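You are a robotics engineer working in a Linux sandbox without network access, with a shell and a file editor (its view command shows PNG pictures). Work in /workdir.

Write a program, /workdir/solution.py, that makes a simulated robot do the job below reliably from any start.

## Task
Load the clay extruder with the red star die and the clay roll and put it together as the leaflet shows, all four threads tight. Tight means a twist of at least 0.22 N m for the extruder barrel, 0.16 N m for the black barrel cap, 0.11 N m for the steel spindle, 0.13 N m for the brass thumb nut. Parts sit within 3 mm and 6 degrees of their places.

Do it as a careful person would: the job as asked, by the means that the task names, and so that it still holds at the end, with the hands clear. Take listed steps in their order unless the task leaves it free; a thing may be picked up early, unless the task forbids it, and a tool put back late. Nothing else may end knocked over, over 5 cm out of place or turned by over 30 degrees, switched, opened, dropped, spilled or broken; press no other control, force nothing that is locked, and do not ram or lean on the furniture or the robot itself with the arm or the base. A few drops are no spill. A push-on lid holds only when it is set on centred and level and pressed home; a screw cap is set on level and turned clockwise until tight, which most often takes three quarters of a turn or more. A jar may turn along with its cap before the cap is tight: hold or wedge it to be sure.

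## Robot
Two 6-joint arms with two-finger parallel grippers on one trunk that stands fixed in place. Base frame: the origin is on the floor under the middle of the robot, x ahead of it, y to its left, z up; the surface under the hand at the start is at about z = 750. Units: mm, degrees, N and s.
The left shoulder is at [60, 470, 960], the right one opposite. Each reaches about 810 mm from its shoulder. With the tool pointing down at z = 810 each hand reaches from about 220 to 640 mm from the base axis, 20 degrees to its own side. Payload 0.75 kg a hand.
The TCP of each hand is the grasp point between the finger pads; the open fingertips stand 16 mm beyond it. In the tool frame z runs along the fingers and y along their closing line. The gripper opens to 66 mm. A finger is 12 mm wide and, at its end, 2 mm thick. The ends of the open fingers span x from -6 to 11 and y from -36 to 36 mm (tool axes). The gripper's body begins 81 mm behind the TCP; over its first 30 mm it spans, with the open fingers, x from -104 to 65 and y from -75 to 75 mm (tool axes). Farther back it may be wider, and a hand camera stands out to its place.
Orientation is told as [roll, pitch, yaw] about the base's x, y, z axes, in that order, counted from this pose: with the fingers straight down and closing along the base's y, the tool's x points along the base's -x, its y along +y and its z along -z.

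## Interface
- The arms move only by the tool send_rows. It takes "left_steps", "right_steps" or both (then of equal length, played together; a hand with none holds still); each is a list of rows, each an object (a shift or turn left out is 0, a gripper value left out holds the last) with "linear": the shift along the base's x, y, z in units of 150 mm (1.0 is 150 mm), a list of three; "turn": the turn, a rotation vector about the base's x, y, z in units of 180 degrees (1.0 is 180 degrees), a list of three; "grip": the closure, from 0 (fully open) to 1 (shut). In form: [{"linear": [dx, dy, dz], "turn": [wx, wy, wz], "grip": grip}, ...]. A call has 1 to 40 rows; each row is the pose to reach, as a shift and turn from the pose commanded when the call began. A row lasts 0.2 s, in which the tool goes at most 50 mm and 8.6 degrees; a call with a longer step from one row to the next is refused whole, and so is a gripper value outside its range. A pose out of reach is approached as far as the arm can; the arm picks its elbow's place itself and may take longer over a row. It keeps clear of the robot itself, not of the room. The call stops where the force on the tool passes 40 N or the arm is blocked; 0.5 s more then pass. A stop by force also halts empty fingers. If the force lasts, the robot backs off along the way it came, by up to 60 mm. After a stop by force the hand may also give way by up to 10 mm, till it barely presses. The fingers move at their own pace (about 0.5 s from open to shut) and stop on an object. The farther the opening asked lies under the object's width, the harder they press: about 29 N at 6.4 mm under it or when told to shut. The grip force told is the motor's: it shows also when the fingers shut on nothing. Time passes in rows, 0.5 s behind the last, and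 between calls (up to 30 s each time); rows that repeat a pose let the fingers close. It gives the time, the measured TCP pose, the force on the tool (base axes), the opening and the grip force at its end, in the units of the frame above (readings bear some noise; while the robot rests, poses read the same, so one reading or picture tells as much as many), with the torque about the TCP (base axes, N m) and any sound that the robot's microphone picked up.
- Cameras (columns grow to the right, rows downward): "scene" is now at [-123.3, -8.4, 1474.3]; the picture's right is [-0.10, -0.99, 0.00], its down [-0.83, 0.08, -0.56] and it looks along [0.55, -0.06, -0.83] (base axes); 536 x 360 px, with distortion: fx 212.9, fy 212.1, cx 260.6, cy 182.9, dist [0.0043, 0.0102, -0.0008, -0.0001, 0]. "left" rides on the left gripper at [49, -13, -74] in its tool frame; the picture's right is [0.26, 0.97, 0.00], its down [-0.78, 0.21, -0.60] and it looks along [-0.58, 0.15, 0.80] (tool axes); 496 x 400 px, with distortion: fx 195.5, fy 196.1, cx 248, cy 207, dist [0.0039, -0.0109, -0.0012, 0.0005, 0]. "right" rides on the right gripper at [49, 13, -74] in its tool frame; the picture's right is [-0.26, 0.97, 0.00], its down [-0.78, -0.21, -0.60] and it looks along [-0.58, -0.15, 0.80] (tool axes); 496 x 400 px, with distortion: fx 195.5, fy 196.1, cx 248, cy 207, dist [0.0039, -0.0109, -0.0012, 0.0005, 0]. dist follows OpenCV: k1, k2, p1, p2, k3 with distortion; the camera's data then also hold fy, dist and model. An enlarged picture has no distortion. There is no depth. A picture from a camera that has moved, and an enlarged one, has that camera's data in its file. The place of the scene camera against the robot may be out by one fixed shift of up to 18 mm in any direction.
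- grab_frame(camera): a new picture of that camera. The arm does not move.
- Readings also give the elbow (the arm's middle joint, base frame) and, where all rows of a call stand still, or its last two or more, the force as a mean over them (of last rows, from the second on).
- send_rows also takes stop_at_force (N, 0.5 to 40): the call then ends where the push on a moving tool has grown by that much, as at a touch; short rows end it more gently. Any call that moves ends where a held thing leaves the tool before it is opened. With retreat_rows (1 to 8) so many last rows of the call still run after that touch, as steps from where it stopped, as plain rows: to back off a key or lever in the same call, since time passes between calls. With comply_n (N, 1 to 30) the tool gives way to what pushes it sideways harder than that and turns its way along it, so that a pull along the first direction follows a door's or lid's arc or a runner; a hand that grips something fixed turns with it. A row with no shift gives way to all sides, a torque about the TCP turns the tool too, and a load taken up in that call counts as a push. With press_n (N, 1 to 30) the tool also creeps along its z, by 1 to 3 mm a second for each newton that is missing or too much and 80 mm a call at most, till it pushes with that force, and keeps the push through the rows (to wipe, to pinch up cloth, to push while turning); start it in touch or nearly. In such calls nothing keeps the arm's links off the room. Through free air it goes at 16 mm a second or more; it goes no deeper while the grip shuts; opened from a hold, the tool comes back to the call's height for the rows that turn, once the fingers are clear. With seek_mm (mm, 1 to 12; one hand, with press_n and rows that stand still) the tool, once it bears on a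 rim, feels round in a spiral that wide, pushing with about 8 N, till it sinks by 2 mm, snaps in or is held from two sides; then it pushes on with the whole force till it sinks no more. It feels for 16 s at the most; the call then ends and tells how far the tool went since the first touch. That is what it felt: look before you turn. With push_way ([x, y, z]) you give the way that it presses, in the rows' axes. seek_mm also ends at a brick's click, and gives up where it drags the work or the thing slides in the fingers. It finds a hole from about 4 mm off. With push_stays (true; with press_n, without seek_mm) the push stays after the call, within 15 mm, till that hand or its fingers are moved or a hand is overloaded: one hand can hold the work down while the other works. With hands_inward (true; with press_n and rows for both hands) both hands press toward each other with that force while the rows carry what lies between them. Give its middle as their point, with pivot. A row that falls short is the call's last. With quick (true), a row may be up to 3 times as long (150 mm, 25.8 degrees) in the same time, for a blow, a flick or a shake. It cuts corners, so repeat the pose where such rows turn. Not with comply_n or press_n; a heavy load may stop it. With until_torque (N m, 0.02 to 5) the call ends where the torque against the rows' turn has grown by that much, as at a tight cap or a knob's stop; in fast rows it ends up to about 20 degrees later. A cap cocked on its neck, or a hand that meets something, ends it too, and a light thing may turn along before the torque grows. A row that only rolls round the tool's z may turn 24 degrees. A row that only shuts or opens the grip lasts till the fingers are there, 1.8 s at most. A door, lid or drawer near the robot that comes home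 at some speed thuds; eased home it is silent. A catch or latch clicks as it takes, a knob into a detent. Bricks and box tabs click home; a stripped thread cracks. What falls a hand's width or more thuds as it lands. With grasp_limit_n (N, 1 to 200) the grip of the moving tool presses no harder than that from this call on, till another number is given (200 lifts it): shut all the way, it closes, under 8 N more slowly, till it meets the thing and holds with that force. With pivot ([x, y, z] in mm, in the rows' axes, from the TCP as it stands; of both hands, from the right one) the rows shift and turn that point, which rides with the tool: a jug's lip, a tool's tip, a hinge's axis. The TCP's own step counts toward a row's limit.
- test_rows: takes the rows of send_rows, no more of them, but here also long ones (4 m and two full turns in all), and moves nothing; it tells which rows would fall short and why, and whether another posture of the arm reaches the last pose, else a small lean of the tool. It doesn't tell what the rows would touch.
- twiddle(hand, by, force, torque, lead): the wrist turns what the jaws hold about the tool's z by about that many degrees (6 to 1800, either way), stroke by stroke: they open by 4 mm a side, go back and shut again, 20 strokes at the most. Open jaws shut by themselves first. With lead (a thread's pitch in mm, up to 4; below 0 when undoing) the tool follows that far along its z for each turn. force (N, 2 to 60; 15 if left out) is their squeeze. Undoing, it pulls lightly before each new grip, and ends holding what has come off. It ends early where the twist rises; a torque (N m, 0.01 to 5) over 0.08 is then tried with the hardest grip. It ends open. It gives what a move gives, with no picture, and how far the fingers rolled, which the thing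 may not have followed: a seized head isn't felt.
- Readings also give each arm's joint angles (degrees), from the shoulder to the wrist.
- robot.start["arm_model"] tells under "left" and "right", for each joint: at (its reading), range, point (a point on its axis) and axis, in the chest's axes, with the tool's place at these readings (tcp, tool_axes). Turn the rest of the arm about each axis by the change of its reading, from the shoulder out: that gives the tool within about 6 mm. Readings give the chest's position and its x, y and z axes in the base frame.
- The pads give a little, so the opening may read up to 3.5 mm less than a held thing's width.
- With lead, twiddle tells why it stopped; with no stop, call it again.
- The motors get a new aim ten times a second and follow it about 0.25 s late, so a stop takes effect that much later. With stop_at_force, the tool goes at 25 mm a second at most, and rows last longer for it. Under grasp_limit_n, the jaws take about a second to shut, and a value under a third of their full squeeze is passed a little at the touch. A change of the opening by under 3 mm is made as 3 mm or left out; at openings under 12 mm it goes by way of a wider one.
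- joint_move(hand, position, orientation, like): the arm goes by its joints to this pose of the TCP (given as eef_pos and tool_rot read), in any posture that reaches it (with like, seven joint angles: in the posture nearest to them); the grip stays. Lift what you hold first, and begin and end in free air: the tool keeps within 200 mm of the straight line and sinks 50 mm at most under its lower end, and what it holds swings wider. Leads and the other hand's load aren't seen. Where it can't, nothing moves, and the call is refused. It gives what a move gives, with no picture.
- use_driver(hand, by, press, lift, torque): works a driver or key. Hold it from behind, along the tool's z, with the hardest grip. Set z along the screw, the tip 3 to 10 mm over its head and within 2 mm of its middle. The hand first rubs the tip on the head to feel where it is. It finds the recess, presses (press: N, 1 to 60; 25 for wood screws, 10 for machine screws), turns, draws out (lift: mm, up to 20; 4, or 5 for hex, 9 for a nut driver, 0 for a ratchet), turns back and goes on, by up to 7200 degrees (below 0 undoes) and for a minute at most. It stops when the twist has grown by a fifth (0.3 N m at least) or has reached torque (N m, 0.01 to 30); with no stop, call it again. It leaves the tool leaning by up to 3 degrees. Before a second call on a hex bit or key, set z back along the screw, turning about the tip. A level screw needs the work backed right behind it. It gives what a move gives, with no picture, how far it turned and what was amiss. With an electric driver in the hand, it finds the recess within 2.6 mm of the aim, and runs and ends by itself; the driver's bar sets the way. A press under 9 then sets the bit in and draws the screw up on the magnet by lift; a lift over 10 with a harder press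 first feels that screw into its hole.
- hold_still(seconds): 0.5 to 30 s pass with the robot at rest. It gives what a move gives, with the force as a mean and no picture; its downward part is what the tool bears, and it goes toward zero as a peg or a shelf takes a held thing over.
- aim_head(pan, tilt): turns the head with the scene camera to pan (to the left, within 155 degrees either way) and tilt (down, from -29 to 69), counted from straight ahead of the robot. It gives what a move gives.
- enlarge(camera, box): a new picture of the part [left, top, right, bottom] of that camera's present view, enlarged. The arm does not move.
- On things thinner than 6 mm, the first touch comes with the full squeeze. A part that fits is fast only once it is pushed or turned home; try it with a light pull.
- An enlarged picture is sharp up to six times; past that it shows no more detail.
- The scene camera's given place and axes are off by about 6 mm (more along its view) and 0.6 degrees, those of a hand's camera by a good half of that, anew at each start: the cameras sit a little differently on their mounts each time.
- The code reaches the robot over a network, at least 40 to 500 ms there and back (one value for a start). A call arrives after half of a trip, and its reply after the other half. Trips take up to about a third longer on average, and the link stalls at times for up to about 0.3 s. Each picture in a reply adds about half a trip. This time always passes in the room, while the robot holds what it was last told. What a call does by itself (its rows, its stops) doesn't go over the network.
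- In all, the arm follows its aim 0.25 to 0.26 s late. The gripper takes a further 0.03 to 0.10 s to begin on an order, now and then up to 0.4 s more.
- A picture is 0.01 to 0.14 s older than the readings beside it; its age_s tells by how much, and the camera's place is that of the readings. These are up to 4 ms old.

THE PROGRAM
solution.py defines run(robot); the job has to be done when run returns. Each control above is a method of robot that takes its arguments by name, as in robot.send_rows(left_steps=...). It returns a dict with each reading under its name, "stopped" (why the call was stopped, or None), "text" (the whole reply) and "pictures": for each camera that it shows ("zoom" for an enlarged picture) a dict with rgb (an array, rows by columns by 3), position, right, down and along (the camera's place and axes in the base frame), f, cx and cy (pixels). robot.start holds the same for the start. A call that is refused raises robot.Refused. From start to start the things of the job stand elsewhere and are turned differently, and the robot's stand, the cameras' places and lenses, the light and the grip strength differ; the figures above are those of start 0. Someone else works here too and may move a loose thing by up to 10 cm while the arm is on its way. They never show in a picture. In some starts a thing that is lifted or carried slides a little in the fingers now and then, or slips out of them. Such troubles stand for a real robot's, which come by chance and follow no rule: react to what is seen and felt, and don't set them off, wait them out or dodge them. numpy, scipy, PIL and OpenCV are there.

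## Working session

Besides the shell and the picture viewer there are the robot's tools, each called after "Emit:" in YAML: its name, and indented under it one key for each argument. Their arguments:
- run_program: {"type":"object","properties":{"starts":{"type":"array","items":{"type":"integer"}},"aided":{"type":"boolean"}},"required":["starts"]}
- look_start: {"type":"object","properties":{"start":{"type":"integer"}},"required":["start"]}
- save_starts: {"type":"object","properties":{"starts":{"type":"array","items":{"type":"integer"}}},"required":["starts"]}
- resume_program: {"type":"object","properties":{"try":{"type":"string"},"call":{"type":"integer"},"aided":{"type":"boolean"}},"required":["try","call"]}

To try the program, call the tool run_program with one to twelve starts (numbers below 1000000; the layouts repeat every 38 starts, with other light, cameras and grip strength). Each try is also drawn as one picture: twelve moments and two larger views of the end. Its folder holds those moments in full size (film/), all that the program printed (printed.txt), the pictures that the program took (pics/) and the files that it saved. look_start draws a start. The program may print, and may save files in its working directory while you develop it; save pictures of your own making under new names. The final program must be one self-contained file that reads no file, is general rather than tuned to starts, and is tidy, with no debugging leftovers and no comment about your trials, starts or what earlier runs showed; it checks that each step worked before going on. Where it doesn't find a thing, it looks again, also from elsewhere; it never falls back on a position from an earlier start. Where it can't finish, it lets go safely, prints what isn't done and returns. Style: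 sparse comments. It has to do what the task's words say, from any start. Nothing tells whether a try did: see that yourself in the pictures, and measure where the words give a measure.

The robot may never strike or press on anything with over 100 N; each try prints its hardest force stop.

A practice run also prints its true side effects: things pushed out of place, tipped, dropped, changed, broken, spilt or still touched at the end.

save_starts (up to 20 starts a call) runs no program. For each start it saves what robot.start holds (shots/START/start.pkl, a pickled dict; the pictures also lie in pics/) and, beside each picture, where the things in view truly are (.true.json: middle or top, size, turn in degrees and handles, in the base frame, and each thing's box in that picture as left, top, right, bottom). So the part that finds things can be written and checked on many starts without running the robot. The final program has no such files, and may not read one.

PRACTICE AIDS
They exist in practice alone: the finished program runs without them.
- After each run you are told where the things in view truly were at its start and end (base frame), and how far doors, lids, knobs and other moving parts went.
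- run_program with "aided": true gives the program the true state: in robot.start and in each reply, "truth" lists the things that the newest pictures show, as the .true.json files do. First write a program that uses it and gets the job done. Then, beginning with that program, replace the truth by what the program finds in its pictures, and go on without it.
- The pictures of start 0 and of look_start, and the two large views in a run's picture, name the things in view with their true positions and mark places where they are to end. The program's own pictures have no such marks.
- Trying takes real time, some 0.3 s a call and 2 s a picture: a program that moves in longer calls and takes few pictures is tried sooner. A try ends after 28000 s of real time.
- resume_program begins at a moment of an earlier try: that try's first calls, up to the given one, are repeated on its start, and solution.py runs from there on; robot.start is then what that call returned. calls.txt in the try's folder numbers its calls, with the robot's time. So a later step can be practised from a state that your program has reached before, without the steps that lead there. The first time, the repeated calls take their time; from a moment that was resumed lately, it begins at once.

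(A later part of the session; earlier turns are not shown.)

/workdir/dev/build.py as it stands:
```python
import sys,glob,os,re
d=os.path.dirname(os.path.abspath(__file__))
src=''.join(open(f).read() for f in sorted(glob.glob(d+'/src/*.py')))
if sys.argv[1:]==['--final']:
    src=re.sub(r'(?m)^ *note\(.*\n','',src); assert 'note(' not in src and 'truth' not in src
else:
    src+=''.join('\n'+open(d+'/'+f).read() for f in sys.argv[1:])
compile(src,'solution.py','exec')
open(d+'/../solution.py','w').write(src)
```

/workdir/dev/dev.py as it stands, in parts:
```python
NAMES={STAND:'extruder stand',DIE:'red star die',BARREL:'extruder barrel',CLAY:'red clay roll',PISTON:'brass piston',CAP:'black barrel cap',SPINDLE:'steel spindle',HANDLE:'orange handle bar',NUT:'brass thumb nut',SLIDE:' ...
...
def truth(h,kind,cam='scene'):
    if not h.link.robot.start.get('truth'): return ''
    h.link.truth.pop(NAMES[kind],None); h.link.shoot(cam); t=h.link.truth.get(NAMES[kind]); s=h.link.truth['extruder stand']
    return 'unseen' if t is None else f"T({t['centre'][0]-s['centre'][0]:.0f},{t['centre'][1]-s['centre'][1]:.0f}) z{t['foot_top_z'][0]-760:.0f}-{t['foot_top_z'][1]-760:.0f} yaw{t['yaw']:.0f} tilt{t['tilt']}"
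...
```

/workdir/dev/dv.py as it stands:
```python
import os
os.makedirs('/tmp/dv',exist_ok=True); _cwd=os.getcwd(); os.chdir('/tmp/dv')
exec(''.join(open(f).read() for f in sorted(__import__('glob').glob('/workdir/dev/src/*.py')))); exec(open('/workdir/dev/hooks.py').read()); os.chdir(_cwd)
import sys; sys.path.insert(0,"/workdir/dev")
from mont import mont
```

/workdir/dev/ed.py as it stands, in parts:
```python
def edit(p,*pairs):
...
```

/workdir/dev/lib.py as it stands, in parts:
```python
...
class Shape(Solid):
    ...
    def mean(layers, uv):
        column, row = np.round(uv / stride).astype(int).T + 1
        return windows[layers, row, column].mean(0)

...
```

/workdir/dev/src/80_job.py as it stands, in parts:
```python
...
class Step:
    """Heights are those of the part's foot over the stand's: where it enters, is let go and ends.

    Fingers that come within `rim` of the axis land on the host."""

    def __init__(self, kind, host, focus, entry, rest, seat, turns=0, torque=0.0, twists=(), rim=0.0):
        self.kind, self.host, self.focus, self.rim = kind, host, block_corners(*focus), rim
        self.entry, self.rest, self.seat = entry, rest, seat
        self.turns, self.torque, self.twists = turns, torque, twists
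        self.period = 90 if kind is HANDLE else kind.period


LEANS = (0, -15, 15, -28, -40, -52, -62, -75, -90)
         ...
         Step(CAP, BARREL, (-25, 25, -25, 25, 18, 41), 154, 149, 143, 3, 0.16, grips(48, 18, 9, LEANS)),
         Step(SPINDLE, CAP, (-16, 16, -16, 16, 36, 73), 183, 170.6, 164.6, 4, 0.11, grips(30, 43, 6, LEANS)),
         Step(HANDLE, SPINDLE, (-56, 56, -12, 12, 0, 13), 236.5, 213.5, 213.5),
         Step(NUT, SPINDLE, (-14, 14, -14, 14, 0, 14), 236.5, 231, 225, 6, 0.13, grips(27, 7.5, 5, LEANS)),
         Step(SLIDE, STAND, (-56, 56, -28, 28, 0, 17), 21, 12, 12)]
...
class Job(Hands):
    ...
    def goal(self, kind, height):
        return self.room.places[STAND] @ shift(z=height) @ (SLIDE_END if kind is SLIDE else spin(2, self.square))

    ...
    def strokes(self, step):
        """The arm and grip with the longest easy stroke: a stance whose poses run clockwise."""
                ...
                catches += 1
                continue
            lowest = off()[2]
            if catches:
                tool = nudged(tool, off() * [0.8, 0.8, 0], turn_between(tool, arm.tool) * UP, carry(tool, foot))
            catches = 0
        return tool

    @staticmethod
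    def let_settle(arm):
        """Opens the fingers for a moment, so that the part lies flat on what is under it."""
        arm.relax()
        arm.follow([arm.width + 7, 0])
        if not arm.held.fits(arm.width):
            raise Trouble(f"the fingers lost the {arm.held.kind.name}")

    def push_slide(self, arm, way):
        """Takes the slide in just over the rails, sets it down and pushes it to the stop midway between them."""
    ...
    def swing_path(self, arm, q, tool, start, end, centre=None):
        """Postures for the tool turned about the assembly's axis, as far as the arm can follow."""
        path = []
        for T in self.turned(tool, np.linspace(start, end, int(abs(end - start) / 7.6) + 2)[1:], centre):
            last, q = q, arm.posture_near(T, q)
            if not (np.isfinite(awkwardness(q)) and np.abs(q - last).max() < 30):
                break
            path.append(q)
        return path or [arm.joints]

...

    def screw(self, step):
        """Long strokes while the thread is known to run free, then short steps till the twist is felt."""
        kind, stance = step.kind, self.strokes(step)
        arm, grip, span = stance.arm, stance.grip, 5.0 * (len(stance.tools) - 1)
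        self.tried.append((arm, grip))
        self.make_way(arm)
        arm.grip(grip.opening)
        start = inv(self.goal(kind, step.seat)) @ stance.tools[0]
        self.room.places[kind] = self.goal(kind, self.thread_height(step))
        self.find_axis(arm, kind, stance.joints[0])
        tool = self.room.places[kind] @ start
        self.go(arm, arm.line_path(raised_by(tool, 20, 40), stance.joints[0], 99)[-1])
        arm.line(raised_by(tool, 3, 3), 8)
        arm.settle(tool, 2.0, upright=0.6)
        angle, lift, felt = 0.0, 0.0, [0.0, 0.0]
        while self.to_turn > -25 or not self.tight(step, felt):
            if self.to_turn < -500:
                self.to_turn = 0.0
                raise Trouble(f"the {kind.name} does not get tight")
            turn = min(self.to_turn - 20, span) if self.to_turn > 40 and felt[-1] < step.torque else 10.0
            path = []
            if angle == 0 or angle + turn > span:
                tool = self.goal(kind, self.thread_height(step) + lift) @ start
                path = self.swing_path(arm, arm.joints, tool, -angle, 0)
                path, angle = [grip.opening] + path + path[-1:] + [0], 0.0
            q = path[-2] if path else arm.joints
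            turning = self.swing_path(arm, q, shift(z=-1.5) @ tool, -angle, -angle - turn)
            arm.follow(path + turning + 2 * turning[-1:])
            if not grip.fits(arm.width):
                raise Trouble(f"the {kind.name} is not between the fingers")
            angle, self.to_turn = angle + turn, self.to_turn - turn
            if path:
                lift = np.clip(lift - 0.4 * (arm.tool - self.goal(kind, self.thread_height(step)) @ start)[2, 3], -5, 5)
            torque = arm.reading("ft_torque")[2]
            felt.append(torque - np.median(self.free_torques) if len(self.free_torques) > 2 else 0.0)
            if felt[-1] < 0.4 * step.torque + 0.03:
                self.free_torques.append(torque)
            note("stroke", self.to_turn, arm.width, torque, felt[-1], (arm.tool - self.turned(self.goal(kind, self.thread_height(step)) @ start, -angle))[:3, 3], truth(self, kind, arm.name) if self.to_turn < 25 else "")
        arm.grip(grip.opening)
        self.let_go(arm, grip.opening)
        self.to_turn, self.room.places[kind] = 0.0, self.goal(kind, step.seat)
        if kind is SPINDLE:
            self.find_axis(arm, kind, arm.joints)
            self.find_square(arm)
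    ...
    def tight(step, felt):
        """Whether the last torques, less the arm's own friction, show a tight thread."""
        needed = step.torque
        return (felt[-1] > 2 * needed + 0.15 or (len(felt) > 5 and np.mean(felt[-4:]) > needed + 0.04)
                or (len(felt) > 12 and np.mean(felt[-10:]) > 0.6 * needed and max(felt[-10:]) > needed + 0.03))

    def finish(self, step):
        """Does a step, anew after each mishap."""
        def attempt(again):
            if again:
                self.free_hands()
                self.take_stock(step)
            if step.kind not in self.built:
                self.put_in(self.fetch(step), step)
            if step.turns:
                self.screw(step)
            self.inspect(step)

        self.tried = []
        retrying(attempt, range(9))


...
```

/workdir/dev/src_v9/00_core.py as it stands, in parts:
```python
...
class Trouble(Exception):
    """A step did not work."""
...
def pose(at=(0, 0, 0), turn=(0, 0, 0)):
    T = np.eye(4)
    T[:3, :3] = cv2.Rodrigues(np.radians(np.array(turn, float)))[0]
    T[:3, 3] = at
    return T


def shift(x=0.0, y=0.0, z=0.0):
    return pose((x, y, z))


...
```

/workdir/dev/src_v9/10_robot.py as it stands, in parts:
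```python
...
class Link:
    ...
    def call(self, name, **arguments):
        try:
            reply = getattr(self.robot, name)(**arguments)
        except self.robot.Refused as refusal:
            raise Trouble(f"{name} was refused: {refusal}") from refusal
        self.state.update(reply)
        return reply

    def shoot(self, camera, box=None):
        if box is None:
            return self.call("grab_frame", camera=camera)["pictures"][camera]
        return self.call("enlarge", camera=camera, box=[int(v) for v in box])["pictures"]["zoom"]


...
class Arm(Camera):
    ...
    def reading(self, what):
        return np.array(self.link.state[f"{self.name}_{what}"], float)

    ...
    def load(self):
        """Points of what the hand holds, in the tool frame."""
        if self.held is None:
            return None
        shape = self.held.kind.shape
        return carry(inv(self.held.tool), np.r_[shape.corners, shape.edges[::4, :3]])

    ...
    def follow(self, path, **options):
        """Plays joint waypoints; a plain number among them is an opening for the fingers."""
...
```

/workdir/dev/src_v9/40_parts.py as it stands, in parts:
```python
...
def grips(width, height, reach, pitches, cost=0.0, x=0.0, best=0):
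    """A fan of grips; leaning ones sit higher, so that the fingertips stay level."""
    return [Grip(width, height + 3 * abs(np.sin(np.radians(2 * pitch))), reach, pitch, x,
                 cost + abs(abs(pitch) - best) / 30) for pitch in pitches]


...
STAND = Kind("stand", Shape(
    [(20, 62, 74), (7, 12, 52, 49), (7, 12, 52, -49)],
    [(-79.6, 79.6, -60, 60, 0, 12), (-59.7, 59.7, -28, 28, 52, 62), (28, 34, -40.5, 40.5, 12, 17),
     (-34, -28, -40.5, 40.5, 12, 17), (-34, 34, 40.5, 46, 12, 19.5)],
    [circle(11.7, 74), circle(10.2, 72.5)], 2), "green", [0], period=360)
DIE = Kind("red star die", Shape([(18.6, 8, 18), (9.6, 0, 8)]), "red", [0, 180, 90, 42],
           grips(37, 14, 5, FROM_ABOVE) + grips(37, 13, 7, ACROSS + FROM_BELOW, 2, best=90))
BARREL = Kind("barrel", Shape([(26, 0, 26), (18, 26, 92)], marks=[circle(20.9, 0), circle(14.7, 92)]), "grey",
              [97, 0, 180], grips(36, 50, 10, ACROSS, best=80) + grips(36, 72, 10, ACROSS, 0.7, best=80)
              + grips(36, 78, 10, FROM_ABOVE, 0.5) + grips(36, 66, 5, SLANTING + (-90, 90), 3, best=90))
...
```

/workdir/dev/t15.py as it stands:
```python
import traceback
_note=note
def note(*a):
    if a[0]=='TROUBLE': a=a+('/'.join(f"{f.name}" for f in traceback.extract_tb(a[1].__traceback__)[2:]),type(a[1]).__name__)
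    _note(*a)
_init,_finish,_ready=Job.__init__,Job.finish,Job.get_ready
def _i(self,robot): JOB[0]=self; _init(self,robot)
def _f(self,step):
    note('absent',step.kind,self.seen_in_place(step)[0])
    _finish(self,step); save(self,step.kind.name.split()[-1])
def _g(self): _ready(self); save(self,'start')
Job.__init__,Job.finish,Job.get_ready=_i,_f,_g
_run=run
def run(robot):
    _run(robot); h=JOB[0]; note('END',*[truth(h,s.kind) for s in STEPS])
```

```bash
cd /workdir/dev; cat > /tmp/by.py <<'EOF'
exec(open('/workdir/dev/lk.py').read())
for d in ('039_start49','039_start130','041_start127','041_start132','041_start87'):
    out=[]
    for f in sorted(glob.glob(f'/workdir/runs/{d}/s0*.pkl')+glob.glob(f'/workdir/runs/{d}/s1*.pkl')):
        x=load(f); built,t=x[5],x[6]
        if BARREL in built: out.append(f"{built[-1].name.split()[-1]}:{t['extruder barrel']['yaw']:.0f}/{t['black barrel cap']['yaw']:.0f}/{t['extruder stand']['yaw']:.0f}/{t['red star die']['yaw']:.0f}")
    print(d,*out)
EOF
python3 /tmp/by.py; grep -E " stroke | rest " ../runs/039_start49/log.txt | sed -n '2,36p' | cut -c1-140
```

```text
039_start49 barrel:-125/-106/-169/-49 barrel:-125/-106/-169/-49 roll:-125/-106/-169/-49 roll:-125/-106/-169/-49 roll:-125/-106/-169/-49 piston:-125/-106/-169/-49 piston:-125/-106/-169/-49 cap:-133/-121/-169/-49 cap:-133/-121/-169/-49 spindle:-133/-121/-169/-49 spindle:-133/-121/-169/-49 bar:-133/-121/-169/-49 bar:-133/-121/-169/-49 nut:-133/-120/-169/-49 nut:-133/-120/-169/-49 slide:-133/-120/-169/-49
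039_start130 barrel:106/-69/-90/-85 barrel:106/-69/-90/-85 roll:106/-69/-90/-85 roll:106/-69/-90/-85 piston:106/-69/-90/-85 piston:106/-69/-90/-85 cap:99/-50/-90/-85 cap:99/-50/-90/-85 cap:99/-50/-90/-85 spindle:99/-50/-90/-85 spindle:99/-50/-90/-85 spindle:99/-50/-90/-85 spindle:99/-50/-90/-85 spindle:99/-50/-90/-85 spindle:99/-50/-90/-85 bar:99/-50/-90/-85 bar:99/-50/-90/-85 nut:99/-50/-90/-85 nut:99/-50/-90/-85 slide:99/-50/-90/-85
041_start127 barrel:174/175/-74/39 barrel:174/175/-74/39 roll:174/175/-74/39 roll:174/175/-74/39 roll:174/175/-74/39 roll:174/175/-74/39 roll:174/175/-74/39 roll:174/175/-74/39 roll:174/175/-74/39 piston:174/175/-74/39 piston:174/175/-74/39 cap:167/-168/-74/39 cap:167/-168/-74/39 spindle:167/-168/-74/39 spindle:167/-168/-74/39 spindle:167/-168/-74/39 bar:167/-168/-74/39 bar:167/-168/-74/39 bar:167/-168/-74/39 nut:167/-157/-74/39 nut:166/-169/-74/39 nut:166/-169/-74/39 nut:166/-169/-74/39 slide:166/-169/-74/39
041_start132 barrel:111/-156/-90/28 barrel:111/-156/-90/28 roll:111/-156/-90/28 roll:111/-156/-90/28 piston:111/-156/-90/28 piston:111/-156/-90/28 cap:102/-102/-91/27 cap:102/-102/-91/27 spindle:102/-102/-91/27 spindle:102/-102/-91/27 bar:102/-102/-91/27 bar:102/-102/-91/27 nut:102/-102/-91/27 nut:102/-102/-91/27 slide:102/-102/-91/27
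041_start87 barrel:-161/-106/-169/-47 barrel:-161/-106/-169/-47 barrel:-161/-106/-169/-47 barrel:-161/-106/-169/-47 roll:-161/-106/-169/-47 roll:-161/-106/-169/-47 roll:-161/-106/-169/-47 piston:-161/-106/-169/-47 piston:-161/-106/-169/-47 cap:-170/-122/-169/-47 cap:-170/-122/-169/-47 spindle:-170/-122/-169/-47 spindle:-170/-122/-169/-47 bar:-170/-122/-169/-47 bar:-170/-122/-169/-47 nut:-170/-122/-169/-47 nut:-170/-122/-169/-47 slide:-170/-122/-169/-47
228|300 rest [-0.83 -0.18  0.4 ] 0.61 T(0,0) z68-161 yaw-120 tilt0
242|328 stroke 953.0 50.9 0.11 0.0 [-0.4  -0.34 -1.2 ] 
243|337 stroke 833.0 51.2 0.09 0.0 [ 1.2  -1.41  2.09] 
244|346 stroke 713.0 51.5 0.15 0.0 [ 0.51 -1.04 -1.81] 
245|356 stroke 593.0 50.9 0.19 0.08 [ 1.19 -1.66  2.16] 
246|365 stroke 473.0 51.2 0.11 -0.02 [ 0.21 -0.76 -1.61] 
247|374 stroke 353.0 51.5 0.09 -0.02 [ 0.11 -0.44  0.92] 
248|384 stroke 233.0 50.9 0.16 0.05 [ 0.62 -1.08 -1.04] 
249|393 stroke 113.0 51.2 0.1 -0.01 [ 2.31 -1.78  2.05] 
251|402 stroke 20.0 51.5 0.19 0.08 [-0.15 -0.37 -2.26] T(0,0) z62-155 yaw-99 tilt0
253|403 stroke 10.0 51.5 0.1 -0.01 [-0.15 -0.28 -2.21] T(0,0) z62-155 yaw-109 tilt0
255|405 stroke 0.0 51.5 0.19 0.08 [-0.16 -0.28 -2.15] T(0,0) z62-155 yaw-119 tilt0
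257|412 stroke -10.0 51.5 0.3 0.19 [0.52 0.81 1.12] T(0,0) z62-155 yaw-123 tilt0
259|414 stroke -20.0 50.9 0.61 0.5 [0.43 0.07 0.4 ] T(0,0) z62-155 yaw-124 tilt0
261|416 stroke -30.0 51.2 0.35 0.24 [ 0.33  0.18 -0.27] T(0,0) z62-155 yaw-125 tilt0
263|418 stroke -40.0 51.2 0.69 0.58 [-0.27 -0.83 -0.57] T(0,0) z62-155 yaw-125 tilt0
325|483 rest [-0.42 -0.49 -1.28] 0.25 T(0,0) z113-169 yaw58 tilt0
418|603 rest [-0.74  0.76  2.07] 0.59 T(-1,0) z140-165 yaw18 tilt1
471|656 rest [-0.4   0.12  0.35] 0.55 T(0,0) z149-189 yaw-114 tilt0
483|680 stroke 885.3 47.0 0.11 0.0 [ 0.29 -0.92 -0.61] 
484|689 stroke 765.3 46.7 0.08 0.0 [ 0.28 -0.96  0.79] 
485|698 stroke 645.3 46.7 0.09 0.0 [ 0.89 -1.71 -0.67] 
486|707 stroke 525.3 47.0 0.08 -0.01 [ 1.09 -1.66  1.11] 
487|717 stroke 405.3 46.7 0.13 0.05 [ 0.3  -1.15 -2.34] 
488|726 stroke 285.3 46.7 0.15 0.06 [ 1.29 -1.66  2.64] 
489|735 stroke 165.3 47.0 0.15 0.05 [ 0.3  -0.97 -2.1 ] 
490|744 stroke 45.3 46.7 0.15 0.04 [ 1.39 -2.07  1.68] 
492|751 stroke 20.0 46.7 0.18 0.06 [ 0.12 -0.5  -1.87] T(0,0) z143-183 yaw-92 tilt0
494|753 stroke 10.0 46.7 0.32 0.19 [ 0.13 -0.42 -1.62] T(0,0) z143-183 yaw-102 tilt0
496|755 stroke 0.0 46.7 0.37 0.24 [ 0.04 -0.45 -1.77] T(0,0) z143-183 yaw-111 tilt0
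498|757 stroke -10.0 46.7 0.53 0.4 [ 0.44 -0.28 -1.79] T(0,0) z143-183 yaw-119 tilt0
500|759 stroke -20.0 46.7 0.67 0.54 [ 0.94 -0.34 -1.93] T(0,0) z143-183 yaw-120 tilt0
502|761 stroke -30.0 47.0 0.8 0.67 [-1.78 -1.01 -2.12] T(0,0) z143-183 yaw-121 tilt0
563|824 rest [1.7  0.32 0.62] 0.47 T(0,0) z171-242 yaw-145 tilt0
577|853 stroke 1245.08 28.8 0.13 0.0 [-0.16 -0.13 -0.77] 
```

```bash
cd /workdir/dev; cat > t20.py <<'EOF'
class Done(Exception): pass
def experiment(L):
    h,arm,grip,step,start=L['self'],L['arm'],L['grip'],L['step'],L['start']; span=L['span']; K=step.kind
    at=[L['angle']]; h.link.shoot('scene'); s0=np.array(h.link.truth['extruder stand']['centre'],float)
    def tool():
        d=np.array(h.link.truth['extruder stand']['centre'],float)-s0
        return pose(d)@h.goal(K,step.seat+L['lift'])@start, h.room.places[STAND][:3,3]+d
    def yaws():
        h.link.shoot('scene'); t=h.link.truth; return [t[NAMES[k]]['yaw']-t[NAMES[STAND]]['yaw'] for k in (K,DIE)]+[t[NAMES[STAND]]['yaw']]+list(np.array(t['extruder stand']['centre'][:2])-s0[:2])
    def regrip(a,F):
        T,c=tool(); back=h.swing_path(arm,arm.joints,T,-at[0],-a,c); arm.follow([grip.opening]+back+back[-1:]); at[0]=a
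        arm.follow([0],grasp_limit_n=F)
    def turn(by,tag):
        T,c=tool(); p=h.swing_path(arm,arm.joints,shift(z=-1.5)@T,-at[0],-at[0]-by,c); arm.follow(p); at[0]+=by
        t1=arm.reading('ft_torque')[2]; f=arm.reading('gripper_force'); w=arm.width
        r=h.link.call('hold_still',seconds=0.5); t2=arm.reading('ft_torque')[2]
        note('X',tag,by,f,w,round(t1-base,2),round(t2-base,2),[int(v) for v in yaws()])
    base=np.median(h.free_torques); note('X base',base,span,yaws())
    for F in (4,4,4,7,7,10,10,13,13,16,16,21,21,26,26,200,200):
        regrip(0,F); turn(40,'up')
    for F in (4,7,10,13,16,21,26,200):
        regrip(40,F); turn(-20,'undo')
    regrip(40,200); turn(-20,'undo')
    for k in range(2):
        regrip(0,22)
        for i in range(7): turn(10,'short')
    for k in range(4):
        regrip(0,22); turn(40,'long')
    for F in (4,7,10,13,16,21,26,200):
        regrip(40,F); turn(-20,'undo')
    raise Done
_note2=note
def note(*a):
    _note2(*a)
    if a[0]=='stroke':
        L=sys._getframe(1).f_locals
        if L['step'].kind is BARREL and L['self'].to_turn<45: experiment(L)
_run2=run
def run(robot):
    try: _run2(robot)
    except Done: pass
EOF
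python3 build.py hooks.py dev.py t15.py t20.py
```

```text
(no output)
```

Emit:
run_program:
  starts: [87,132]
  aided: true

```text
start 87: the program ran to its end; ended at 665 s after 488 calls; force stops 0; side effects: ex barrel is still touched; picture: runs/045_start87/film.png
truly, at the start (base frame, mm): extruder stand middle [442.0, -337.0, 797.0], turned -169.0 degrees; red star die middle [458.0, 114.0, 769.0], turned 125.0 degrees; red clay roll middle [274.0, -90.0, 788.0], turned 94.0 degrees; brass piston middle [405.0, 185.0, 772.0], turned -35.0 degrees; orange handle bar middle [312.0, -177.0, 766.0], turned -77.0 degrees; white catch slide middle [344.0, 45.0, 768.0], turned -152.0 degrees; extruder barrel middle [545.0, 257.0, 783.0], turned 90.0 degrees; black barrel cap middle [485.0, -217.0, 780.0], turned -106.0 degrees; steel spindle middle [375.0, -151.0, 775.0], turned 139.0 degrees; brass thumb nut middle [376.0, -222.0, 766.0], turned -6.0 degrees; blue round die middle [331.0, 138.0, 769.0], turned -89.0 degrees; extruder ware board middle [428.0, -21.0, 763.0], turned -89.0 degrees; yellow square die middle [330.0, 288.0, 769.0], turned -89.0 degrees
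truly, at the end (base frame, mm): extruder stand middle [443.0, -337.0, 797.0], turned -169.0 degrees; red star die middle [443.0, -337.0, 835.0], turned -47.0 degrees; red clay roll middle [275.0, -90.0, 788.0], turned 94.0 degrees; brass piston middle [405.0, 185.0, 772.0], turned -35.0 degrees; orange handle bar middle [313.0, -177.0, 766.0], turned -77.0 degrees; white catch slide middle [345.0, 45.0, 768.0], turned -152.0 degrees; extruder barrel middle [443.0, -337.0, 868.0], turned -129.0 degrees; black barrel cap middle [486.0, -216.0, 780.0], turned -106.0 degrees; steel spindle middle [376.0, -156.0, 775.0], turned -135.0 degrees; brass thumb nut middle [377.0, -222.0, 766.0], turned -6.0 degrees; yellow square die middle [330.0, 288.0, 769.0], turned -89.0 degrees; extruder ware board middle [429.0, -21.0, 763.0], turned -89.0 degrees; blue round die middle [332.0, 138.0, 769.0], turned -89.0 degrees; extruder leaflet middle [727.0, 17.0, 883.0], turned -95.0 degrees

start 132: the program ran to its end; ended at 651 s after 459 calls; force stops 0; side effects: ex barrel is still touched; picture: runs/045_start132/film.png
truly, at the start (base frame, mm): extruder stand middle [550.0, -20.0, 797.0], turned -90.0 degrees; red star die middle [453.0, 166.0, 769.0], turned -61.0 degrees; red clay roll middle [492.0, 323.0, 788.0], turned -90.0 degrees; brass piston middle [509.0, 265.0, 772.0], turned -100.0 degrees; orange handle bar middle [441.0, -226.0, 766.0], turned -35.0 degrees; white catch slide middle [402.0, -102.0, 768.0], turned -13.0 degrees; extruder barrel middle [402.0, 37.0, 783.0], turned 78.0 degrees; black barrel cap middle [683.0, -302.0, 770.0], turned -156.0 degrees; steel spindle middle [344.0, -282.0, 775.0], turned -4.0 degrees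; brass thumb nut middle [453.0, -318.0, 766.0], turned -12.0 degrees; blue round die middle [395.0, 140.0, 769.0], turned -90.0 degrees; yellow square die middle [395.0, 290.0, 769.0], turned -90.0 degrees; extruder ware board middle [490.0, -20.0, 763.0], turned -90.0 degrees
truly, at the end (base frame, mm): extruder stand middle [535.0, -30.0, 797.0], turned -102.0 degrees; red star die middle [534.0, -30.0, 835.0], turned 15.0 degrees; red clay roll middle [492.0, 324.0, 788.0], turned -90.0 degrees; brass piston middle [509.0, 266.0, 772.0], turned -100.0 degrees; orange handle bar middle [441.0, -225.0, 766.0], turned -35.0 degrees; white catch slide middle [402.0, -101.0, 768.0], turned -13.0 degrees; extruder barrel middle [535.0, -30.0, 869.0], turned 137.0 degrees; black barrel cap middle [683.0, -302.0, 770.0], turned -156.0 degrees; steel spindle middle [342.0, -270.0, 775.0], turned 78.0 degrees; brass thumb nut middle [453.0, -317.0, 766.0], turned -12.0 degrees; extruder ware board middle [490.0, -19.0, 763.0], turned -90.0 degrees; blue round die middle [395.0, 141.0, 769.0], turned -90.0 degrees; extruder leaflet middle [788.0, -25.0, 883.0], turned -81.0 degrees; yellow square die middle [395.0, 291.0, 769.0], turned -90.0 degrees
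```

```bash
cd /workdir/dev; for d in ../runs/045_start*; do grep -E " X | strokes |rest |TROUBLE" $d/log.txt | tail -67 | cut -d' ' -f2- | sed 's/\.0,/,/g; s/\.0\]/]/' | cut -c1-70 > /tmp/$(basename $d).txt; done; paste -d'|' /tmp/045_start87.txt /tmp/045_start132.txt | awk -F'|' '{printf "%-70s %s\n",$1,$2}'
```

```text
rest [0.48 0.78 0.91] 0.64 T(0,0) z66-85 yaw-46 tilt1                  rest [-0.53  0.11  1.23] 0.16 T(0,1) z67-85 yaw27 tilt0
rest [-0.19  0.4  -0.14] 0.57 T(0,0) z68-161 yaw-135 tilt0             rest [-1.46  0.37  1.06] 0.92 T(0,0) z68-161 yaw116 tilt0
strokes right 0 2.73 120 [ 20.3   19.05 107.55  -0.03  53.38 -60.52] [ strokes right -40 5.28 70 [ 34.96  54.89  51.38  34.77  46.68 -58.39] 
X base 0.13 120.0 [53, 123, -169, np.float64(0.0), np.float64(0.0)]    X base 0.14 70.0 [228, 117, -90, np.float64(0.0), np.float64(0.0)]
X up 40 3.5 51.8 0.04 -0.01 [33, 123, -169, 0, 0]                      X up 40 4.6 51.7 0.04 -0.02 [208, 117, -90, 0, 0]
X up 40 3.3 51.8 0.11 0.1 [31, 123, -169, 0, 0]                        X up 40 2.2 51.6 -0.07 -0.06 [208, 117, -90, 0, 0]
X up 40 3.1 51.8 0.02 0.04 [31, 123, -169, 0, 0]                       X up 40 2.4 51.6 -0.05 -0.09 [207, 117, -90, 0, 0]
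X up 40 6.3 51.8 0.13 0.1 [31, 123, -169, 0, 0]                        X up 40 6.2 51.4 0.13 0.05 [207, 117, -90, 0, 0]
X up 40 6.4 51.8 0.15 0.14 [31, 123, -169, 0, 0]                       X up 40 5.9 51.4 0.03 0.03 [207, 117, -90, 0, 0]
X up 40 9.5 51.8 0.17 0.14 [30, 122, -169, 0, 0]                       X up 40 9.4 51.4 0.12 0.13 [206, 117, -90, 0, 0]
X up 40 9.6 51.8 0.17 0.14 [30, 122, -169, 0, 0]                       X up 40 8.4 51.4 0.06 0.03 [206, 117, -90, 0, 0]
X up 40 13.3 51.5 0.26 0.2 [30, 122, -169, 0, 0]                       X up 40 12.0 51.4 0.14 0.13 [206, 117, -90, 0, 0]
X up 40 13.2 51.8 0.24 0.23 [29, 122, -169, 0, 0]                      X up 40 12.1 51.4 0.08 0.1 [205, 116, -90, 0, 0]
X up 40 16.2 51.5 0.29 0.23 [29, 122, -169, 0, 0]                      X up 40 15.2 51.2 0.18 0.1 [205, 116, -90, 0, 0]
X up 40 15.2 51.5 0.28 0.27 [29, 122, -169, 0, 0]                      X up 40 14.9 51.4 0.18 0.15 [204, 116, -90, 0, 0]
X up 40 18.8 51.1 0.41 0.3 [27, 122, -169, 0, 0]                       X up 40 19.4 48.2 0.15 0.06 [204, 117, -96, -9, -6]
X up 40 20.5 51.5 0.5 0.38 [27, 122, -169, 0, 0]                       X up 40 19.4 51.5 0.34 0.21 [204, 117, -96, -9, -6]
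X up 40 26.1 51.1 0.38 0.36 [26, 122, -169, 0, 0]                      X up 40 24.9 51.4 0.35 0.18 [203, 117, -96, -9, -6]
X up 40 25.5 51.1 0.63 0.46 [26, 122, -169, 0, 0]                      X up 40 24.8 51.4 0.41 0.26 [203, 117, -96, -9, -6]
X up 40 29.9 50.0 0.65 0.53 [25, 122, -169, 0, 0]                      X up 40 28.0 49.6 0.15 0.2 [202, 117, -101, -16, -10]
X up 40 30.3 50.0 0.52 0.43 [25, 122, -169, 0, 0]                      X up 40 33.1 51.0 0.69 0.24 [202, 117, -101, -16, -11]
X undo -20 3.5 51.8 -0.35 -0.3 [25, 122, -169, 0, 0]                   X undo -20 4.0 51.5 -0.22 -0.2 [202, 117, -101, -16, -11]
X undo -20 6.8 51.5 -0.27 -0.36 [25, 122, -169, 0, 0]                  X undo -20 6.1 51.5 -0.3 -0.27 [202, 117, -101, -16, -11]
X undo -20 9.1 51.5 -0.36 -0.26 [25, 122, -169, 0, 0]                  X undo -20 9.1 51.4 -0.29 -0.29 [202, 117, -101, -16, -11]
X undo -20 12.7 51.5 -0.43 -0.3 [25, 122, -169, 0, 0]                  X undo -20 12.9 51.4 -0.37 -0.32 [202, 117, -101, -16, -11]
X undo -20 16.1 51.5 -0.49 -0.41 [25, 122, -169, 0, 0]                 X undo -20 15.5 51.4 -0.41 -0.37 [202, 117, -101, -16, -11]
X undo -20 20.1 51.5 -0.45 -0.37 [25, 122, -169, 0, 0]                 X undo -20 19.5 51.4 -0.47 -0.38 [202, 117, -101, -16, -11]
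X undo -20 25.8 51.1 -0.46 -0.46 [25, 122, -169, 0, 0]                 X undo -20 25.6 51.0 -0.23 -0.25 [217, 117, -101, -16, -10]
X undo -20 33.1 50.8 -0.36 -0.36 [37, 122, -169, 1, 0]                 X undo -20 33.3 50.9 -0.3 -0.23 [237, 117, -101, -16, -9]
X undo -20 33.9 50.8 -0.21 -0.19 [58, 122, -169, 1, 0]                 X undo -20 32.9 50.8 -0.24 -0.29 [257, 117, -101, -16, -10]
X short 10 18.9 51.1 -0.03 -0.09 [48, 122, -169, 1, 0]                 X short 10 20.3 51.0 -0.01 0.02 [247, 117, -101, -16, -10]
X short 10 19.2 51.1 0.0 -0.02 [38, 122, -169, 1, 0]                   X short 10 19.8 51.0 -0.01 0.05 [237, 117, -101, -16, -10]
X short 10 18.7 51.1 0.25 0.38 [31, 122, -169, 1, 0]                   X short 10 19.8 51.0 -0.04 -0.04 [227, 117, -101, -16, -10]
X short 10 20.0 51.1 0.38 0.35 [29, 122, -169, 1, 0]                   X short 10 19.4 51.0 -0.06 -0.01 [217, 117, -101, -16, -10]
X short 10 19.7 51.1 0.39 0.33 [29, 122, -169, 1, 0]                   X short 10 19.8 51.1 0.41 0.23 [207, 117, -101, -16, -10]
X short 10 21.0 51.5 0.69 0.6 [27, 122, -169, 1, 0]                    X short 10 18.8 51.5 0.35 0.28 [205, 117, -101, -16, -10]
X short 10 19.4 51.1 0.17 0.2 [27, 122, -169, 1, 0]                    X short 10 17.9 51.2 0.29 0.37 [205, 117, -101, -16, -10]
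X short 10 21.2 51.1 0.29 0.22 [27, 122, -169, 1, 0]                   X short 10 20.6 51.4 0.12 0.24 [205, 117, -101, -16, -10]
X short 10 20.1 51.5 0.49 0.42 [27, 122, -169, 1, 0]                   X short 10 20.3 51.4 0.48 0.25 [204, 117, -101, -16, -10]
X short 10 19.2 51.5 0.2 0.19 [27, 122, -169, 1, 0]                    X short 10 21.0 51.5 0.14 0.14 [204, 117, -101, -16, -10]
X short 10 17.9 51.1 0.45 0.39 [27, 122, -169, 1, 0]                   X short 10 20.0 51.2 0.59 0.26 [204, 117, -101, -16, -10]
X short 10 17.6 51.1 0.18 0.07 [26, 122, -169, 1, 0]                   X short 10 20.0 51.2 0.25 0.23 [204, 117, -101, -16, -10]
X short 10 19.0 51.5 0.29 0.26 [26, 122, -169, 1, 0]                   X short 10 20.7 51.7 0.46 0.31 [204, 116, -101, -16, -10]
X short 10 17.6 51.1 0.28 0.17 [26, 122, -169, 1, 0]                   X short 10 20.4 51.4 0.3 0.24 [204, 116, -101, -16, -10]
X long 40 18.1 51.5 0.51 0.47 [26, 122, -169, 1, 0]                    X long 40 17.1 51.1 0.31 0.23 [203, 116, -101, -16, -10]
X long 40 19.5 51.1 0.4 0.34 [26, 122, -169, 1, 0]                     X long 40 18.1 51.4 0.46 0.26 [203, 116, -101, -16, -10]
X long 40 19.7 51.1 0.42 0.4 [26, 122, -169, 1, 0]                     X long 40 19.6 51.1 0.36 0.11 [204, 117, -102, -16, -10]
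X long 40 19.1 51.1 0.44 0.37 [25, 122, -169, 1, 0]                    X long 40 16.9 51.1 0.27 0.19 [203, 117, -102, -16, -10]
X undo -20 4.5 51.8 -0.33 -0.27 [25, 122, -169, 1, 0]                  X undo -20 3.6 51.5 -0.2 -0.16 [203, 117, -102, -16, -10]
X undo -20 6.2 51.5 -0.31 -0.25 [25, 122, -169, 1, 0]                  X undo -20 6.8 51.4 0.08 -0.04 [203, 117, -102, -16, -10]
X undo -20 9.7 51.8 -0.4 -0.37 [25, 122, -169, 1, 0]                   X undo -20 8.6 51.5 -0.28 -0.27 [204, 117, -102, -16, -10]
X undo -20 13.0 51.5 -0.4 -0.37 [26, 122, -169, 1, 0]                  X undo -20 12.1 51.4 -0.31 -0.35 [204, 117, -102, -16, -10]
X undo -20 14.5 51.1 -0.68 -0.51 [26, 122, -169, 1, 0]                 X undo -20 15.1 51.4 -0.36 -0.34 [204, 117, -102, -16, -10]
X undo -20 19.5 51.5 -0.48 -0.48 [26, 122, -169, 1, 0]                 X undo -20 19.5 51.4 -0.51 -0.36 [204, 117, -102, -16, -10]
X undo -20 25.9 51.5 -0.65 -0.57 [27, 122, -169, 1, 0]                 X undo -20 23.5 51.0 -0.23 -0.23 [219, 117, -102, -16, -10]
X undo -20 32.7 50.8 -0.2 -0.25 [40, 122, -169, 1, 0]                  X undo -20 33.3 50.9 -0.24 -0.28 [239, 117, -102, -16, -10]
```

```bash
cd /workdir/dev; grep -lE "crack" ../runs/*/log.txt ../runs/*/printed.txt | head -3; grep -h "^   # " ../runs/0{37,39,40,41,43}_*/log.txt | sed 's/^   # [0-9]* //' | cut -c1-110 | sed 's/[0-9]\+/N/g' | sort | uniq -c | sort -rn | head -12; python3 - <<'EOF'
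from ed import edit
edit('80_job.py',
("""    Fingers that come within `rim` of the axis land on the host.\"\"\"

    def __init__(self, kind, host, focus, entry, rest, seat, turns=0, torque=0.0, twists=(), rim=0.0):""",
"""    Fingers that come within `rim` of the axis land on the host. A slim part is tightened by `slips` long strokes.\"\"\"

    def __init__(self, kind, host, focus, entry, rest, seat, turns=0, torque=0.0, twists=(), slips=0, rim=0.0):"""),
("self.turns, self.torque, self.twists = turns, torque, twists","self.turns, self.torque, self.twists, self.slips = turns, torque, twists, slips"),
("grips(30, 43, 6, LEANS))","grips(30, 43, 6, LEANS), 2)"),
("grips(27, 7.5, 5, LEANS))","grips(27, 9, 5, LEANS), 4)"),
("""    def screw(self, step):
        \"\"\"Long strokes while the thread is known to run free, then short steps till the twist is felt.\"\"\"
""","""    def turns_due(self, step, span, felt):
        \"\"\"Long strokes while the thread is known to run free, then short ones till the twist is felt.\"\"\"
        while self.to_turn > -25 or not self.tight(step, felt):
            if self.to_turn < -500:
                self.to_turn = 0.0
                raise Trouble(f"the {step.kind.name} does not get tight")
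            yield min(self.to_turn - 20, span) if self.to_turn > 40 and felt[-1] < step.torque else 10.0
        yield from step.slips * [min(span, 65)]

    def screw(self, step):
"""),
(("""        while self.to_turn > -25 or not self.tight(step, felt):
            if self.to_turn < -500:
                self.to_turn = 0.0
                raise Trouble(f"the {kind.name} does not""","            path = []\n            if angle == 0"),"        for turn in self.turns_due(step, span, felt):\n"))
EOF
diff src_v9/80_job.py src/80_job.py
python3 build.py hooks.py dev.py t15.py
```

```text
      9 send_rows stopped: stopped in row N (right hand): the torque grew by the amount asked; the commanded pose is n
      7 send_rows stopped: stopped in row N (left hand): the torque grew by the amount asked; the commanded pose is no
      3 send_rows stopped: stopped in row N (left hand): the held thing left the tool; the commanded pose is now the m
      1 send_rows stopped: stopped in row N (right hand): the held thing left the tool; the commanded pose is now the 
      1 send_rows stopped: stopped in row N (left hand): the force on the tool passed its limit at N N (the readings
      1 joint_move stopped: stopped (left hand): the held thing left the tool; the commanded pose is now the measured 
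8c8
<     Fingers that come within `rim` of the axis land on the host."""
---
>     Fingers that come within `rim` of the axis land on the host. A slim part is tightened by `slips` long strokes."""
10c10
<     def __init__(self, kind, host, focus, entry, rest, seat, turns=0, torque=0.0, twists=(), rim=0.0):
---
>     def __init__(self, kind, host, focus, entry, rest, seat, turns=0, torque=0.0, twists=(), slips=0, rim=0.0):
13c13
<         self.turns, self.torque, self.twists = turns, torque, twists
---
>         self.turns, self.torque, self.twists, self.slips = turns, torque, twists, slips
23c23
<          Step(SPINDLE, CAP, (-16, 16, -16, 16, 36, 73), 183, 170.6, 164.6, 4, 0.11, grips(30, 43, 6, LEANS)),
---
>          Step(SPINDLE, CAP, (-16, 16, -16, 16, 36, 73), 183, 170.6, 164.6, 4, 0.11, grips(30, 43, 6, LEANS), 2),
25c25
<          Step(NUT, SPINDLE, (-14, 14, -14, 14, 0, 14), 236.5, 231, 225, 6, 0.13, grips(27, 7.5, 5, LEANS)),
---
>          Step(NUT, SPINDLE, (-14, 14, -14, 14, 0, 14), 236.5, 231, 225, 6, 0.13, grips(27, 9, 5, LEANS), 4),
409a410,418
>     def turns_due(self, step, span, felt):
>         """Long strokes while the thread is known to run free, then short ones till the twist is felt."""
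>         while self.to_turn > -25 or not self.tight(step, felt):
>             if self.to_turn < -500:
>                 self.to_turn = 0.0
>                 raise Trouble(f"the {step.kind.name} does not get tight")
>             yield min(self.to_turn - 20, span) if self.to_turn > 40 and felt[-1] < step.torque else 10.0
>         yield from step.slips * [min(span, 65)]
> 
411d419
<         """Long strokes while the thread is known to run free, then short steps till the twist is felt."""
425,429c433
<         while self.to_turn > -25 or not self.tight(step, felt):
<             if self.to_turn < -500:
<                 self.to_turn = 0.0
<                 raise Trouble(f"the {kind.name} does not get tight")
<             turn = min(self.to_turn - 20, span) if self.to_turn > 40 and felt[-1] < step.torque else 10.0
---
>         for turn in self.turns_due(step, span, felt):
```

```bash
cd /workdir/dev; python3 - <<'EOF'
from ed import edit
edit('80_job.py',
(("    @staticmethod\n    def tight(step, felt):","    def finish"),
'''    def tight(self, step, felt):
        """Whether the last torques, less the arm's own friction, show a tight thread. They ebb before they are read."""
        needed = step.torque
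        return (felt[-1] > 2 * needed + 0.15 or (len(felt) > 5 and np.mean(felt[-4:]) > needed + 0.04)
                or (len(felt) > 12 and np.mean(felt[-10:]) > 0.6 * needed and max(felt[-10:]) > needed + 0.03)
                or (self.to_turn < -300 and np.mean(felt[-25:]) > 0.35 * needed))

'''),
("if felt[-1] < 0.4 * step.torque + 0.03:","if felt[-1] < 0.4 * step.torque + 0.03 and self.to_turn > -80:"))
EOF
python3 build.py hooks.py dev.py t15.py; sed -n '/def turns_due/,/def finish/p' src/80_job.py
```

```text
    def turns_due(self, step, span, felt):
        """Long strokes while the thread is known to run free, then short ones till the twist is felt."""
        while self.to_turn > -25 or not self.tight(step, felt):
            if self.to_turn < -500:
                self.to_turn = 0.0
                raise Trouble(f"the {step.kind.name} does not get tight")
            yield min(self.to_turn - 20, span) if self.to_turn > 40 and felt[-1] < step.torque else 10.0
        yield from step.slips * [min(span, 65)]

    def screw(self, step):
        kind, stance = step.kind, self.strokes(step)
        arm, grip, span = stance.arm, stance.grip, 5.0 * (len(stance.tools) - 1)
        self.tried.append((arm, grip))
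        self.make_way(arm)
        arm.grip(grip.opening)
        start = inv(self.goal(kind, step.seat)) @ stance.tools[0]
        self.room.places[kind] = self.goal(kind, self.thread_height(step))
        self.find_axis(arm, kind, stance.joints[0])
        tool = self.room.places[kind] @ start
        self.go(arm, arm.line_path(raised_by(tool, 20, 40), stance.joints[0], 99)[-1])
        arm.line(raised_by(tool, 3, 3), 8)
        arm.settle(tool, 2.0, upright=0.6)
        angle, lift, felt = 0.0, 0.0, [0.0, 0.0]
        for turn in self.turns_due(step, span, felt):
            path = []
            if angle == 0 or angle + turn > span:
                tool = self.goal(kind, self.thread_height(step) + lift) @ start
                path = self.swing_path(arm, arm.joints, tool, -angle, 0)
                path, angle = [grip.opening] + path + path[-1:] + [0], 0.0
            q = path[-2] if path else arm.joints
            turning = self.swing_path(arm, q, shift(z=-1.5) @ tool, -angle, -angle - turn)
            arm.follow(path + turning + 2 * turning[-1:])
            if not grip.fits(arm.width):
                raise Trouble(f"the {kind.name} is not between the fingers")
            angle, self.to_turn = angle + turn, self.to_turn - turn
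            if path:
                lift = np.clip(lift - 0.4 * (arm.tool - self.goal(kind, self.thread_height(step)) @ start)[2, 3], -5, 5)
            torque = arm.reading("ft_torque")[2]
            felt.append(torque - np.median(self.free_torques) if len(self.free_torques) > 2 else 0.0)
            if felt[-1] < 0.4 * step.torque + 0.03 and self.to_turn > -80:
                self.free_torques.append(torque)
            note("stroke", self.to_turn, arm.width, torque, felt[-1], (arm.tool - self.turned(self.goal(kind, self.thread_height(step)) @ start, -angle))[:3, 3], truth(self, kind, arm.name) if self.to_turn < 25 else "")
        arm.grip(grip.opening)
        self.let_go(arm, grip.opening)
        self.to_turn, self.room.places[kind] = 0.0, self.goal(kind, step.seat)
        if kind is SPINDLE:
            self.find_axis(arm, kind, arm.joints)
            self.find_square(arm)

    def tight(self, step, felt):
        """Whether the last torques, less the arm's own friction, show a tight thread. They ebb before they are read."""
        needed = step.torque
        return (felt[-1] > 2 * needed + 0.15 or (len(felt) > 5 and np.mean(felt[-4:]) > needed + 0.04)
                or (len(felt) > 12 and np.mean(felt[-10:]) > 0.6 * needed and max(felt[-10:]) > needed + 0.03)
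                or (self.to_turn < -300 and np.mean(felt[-25:]) > 0.35 * needed))

    def finish(self, step):
```

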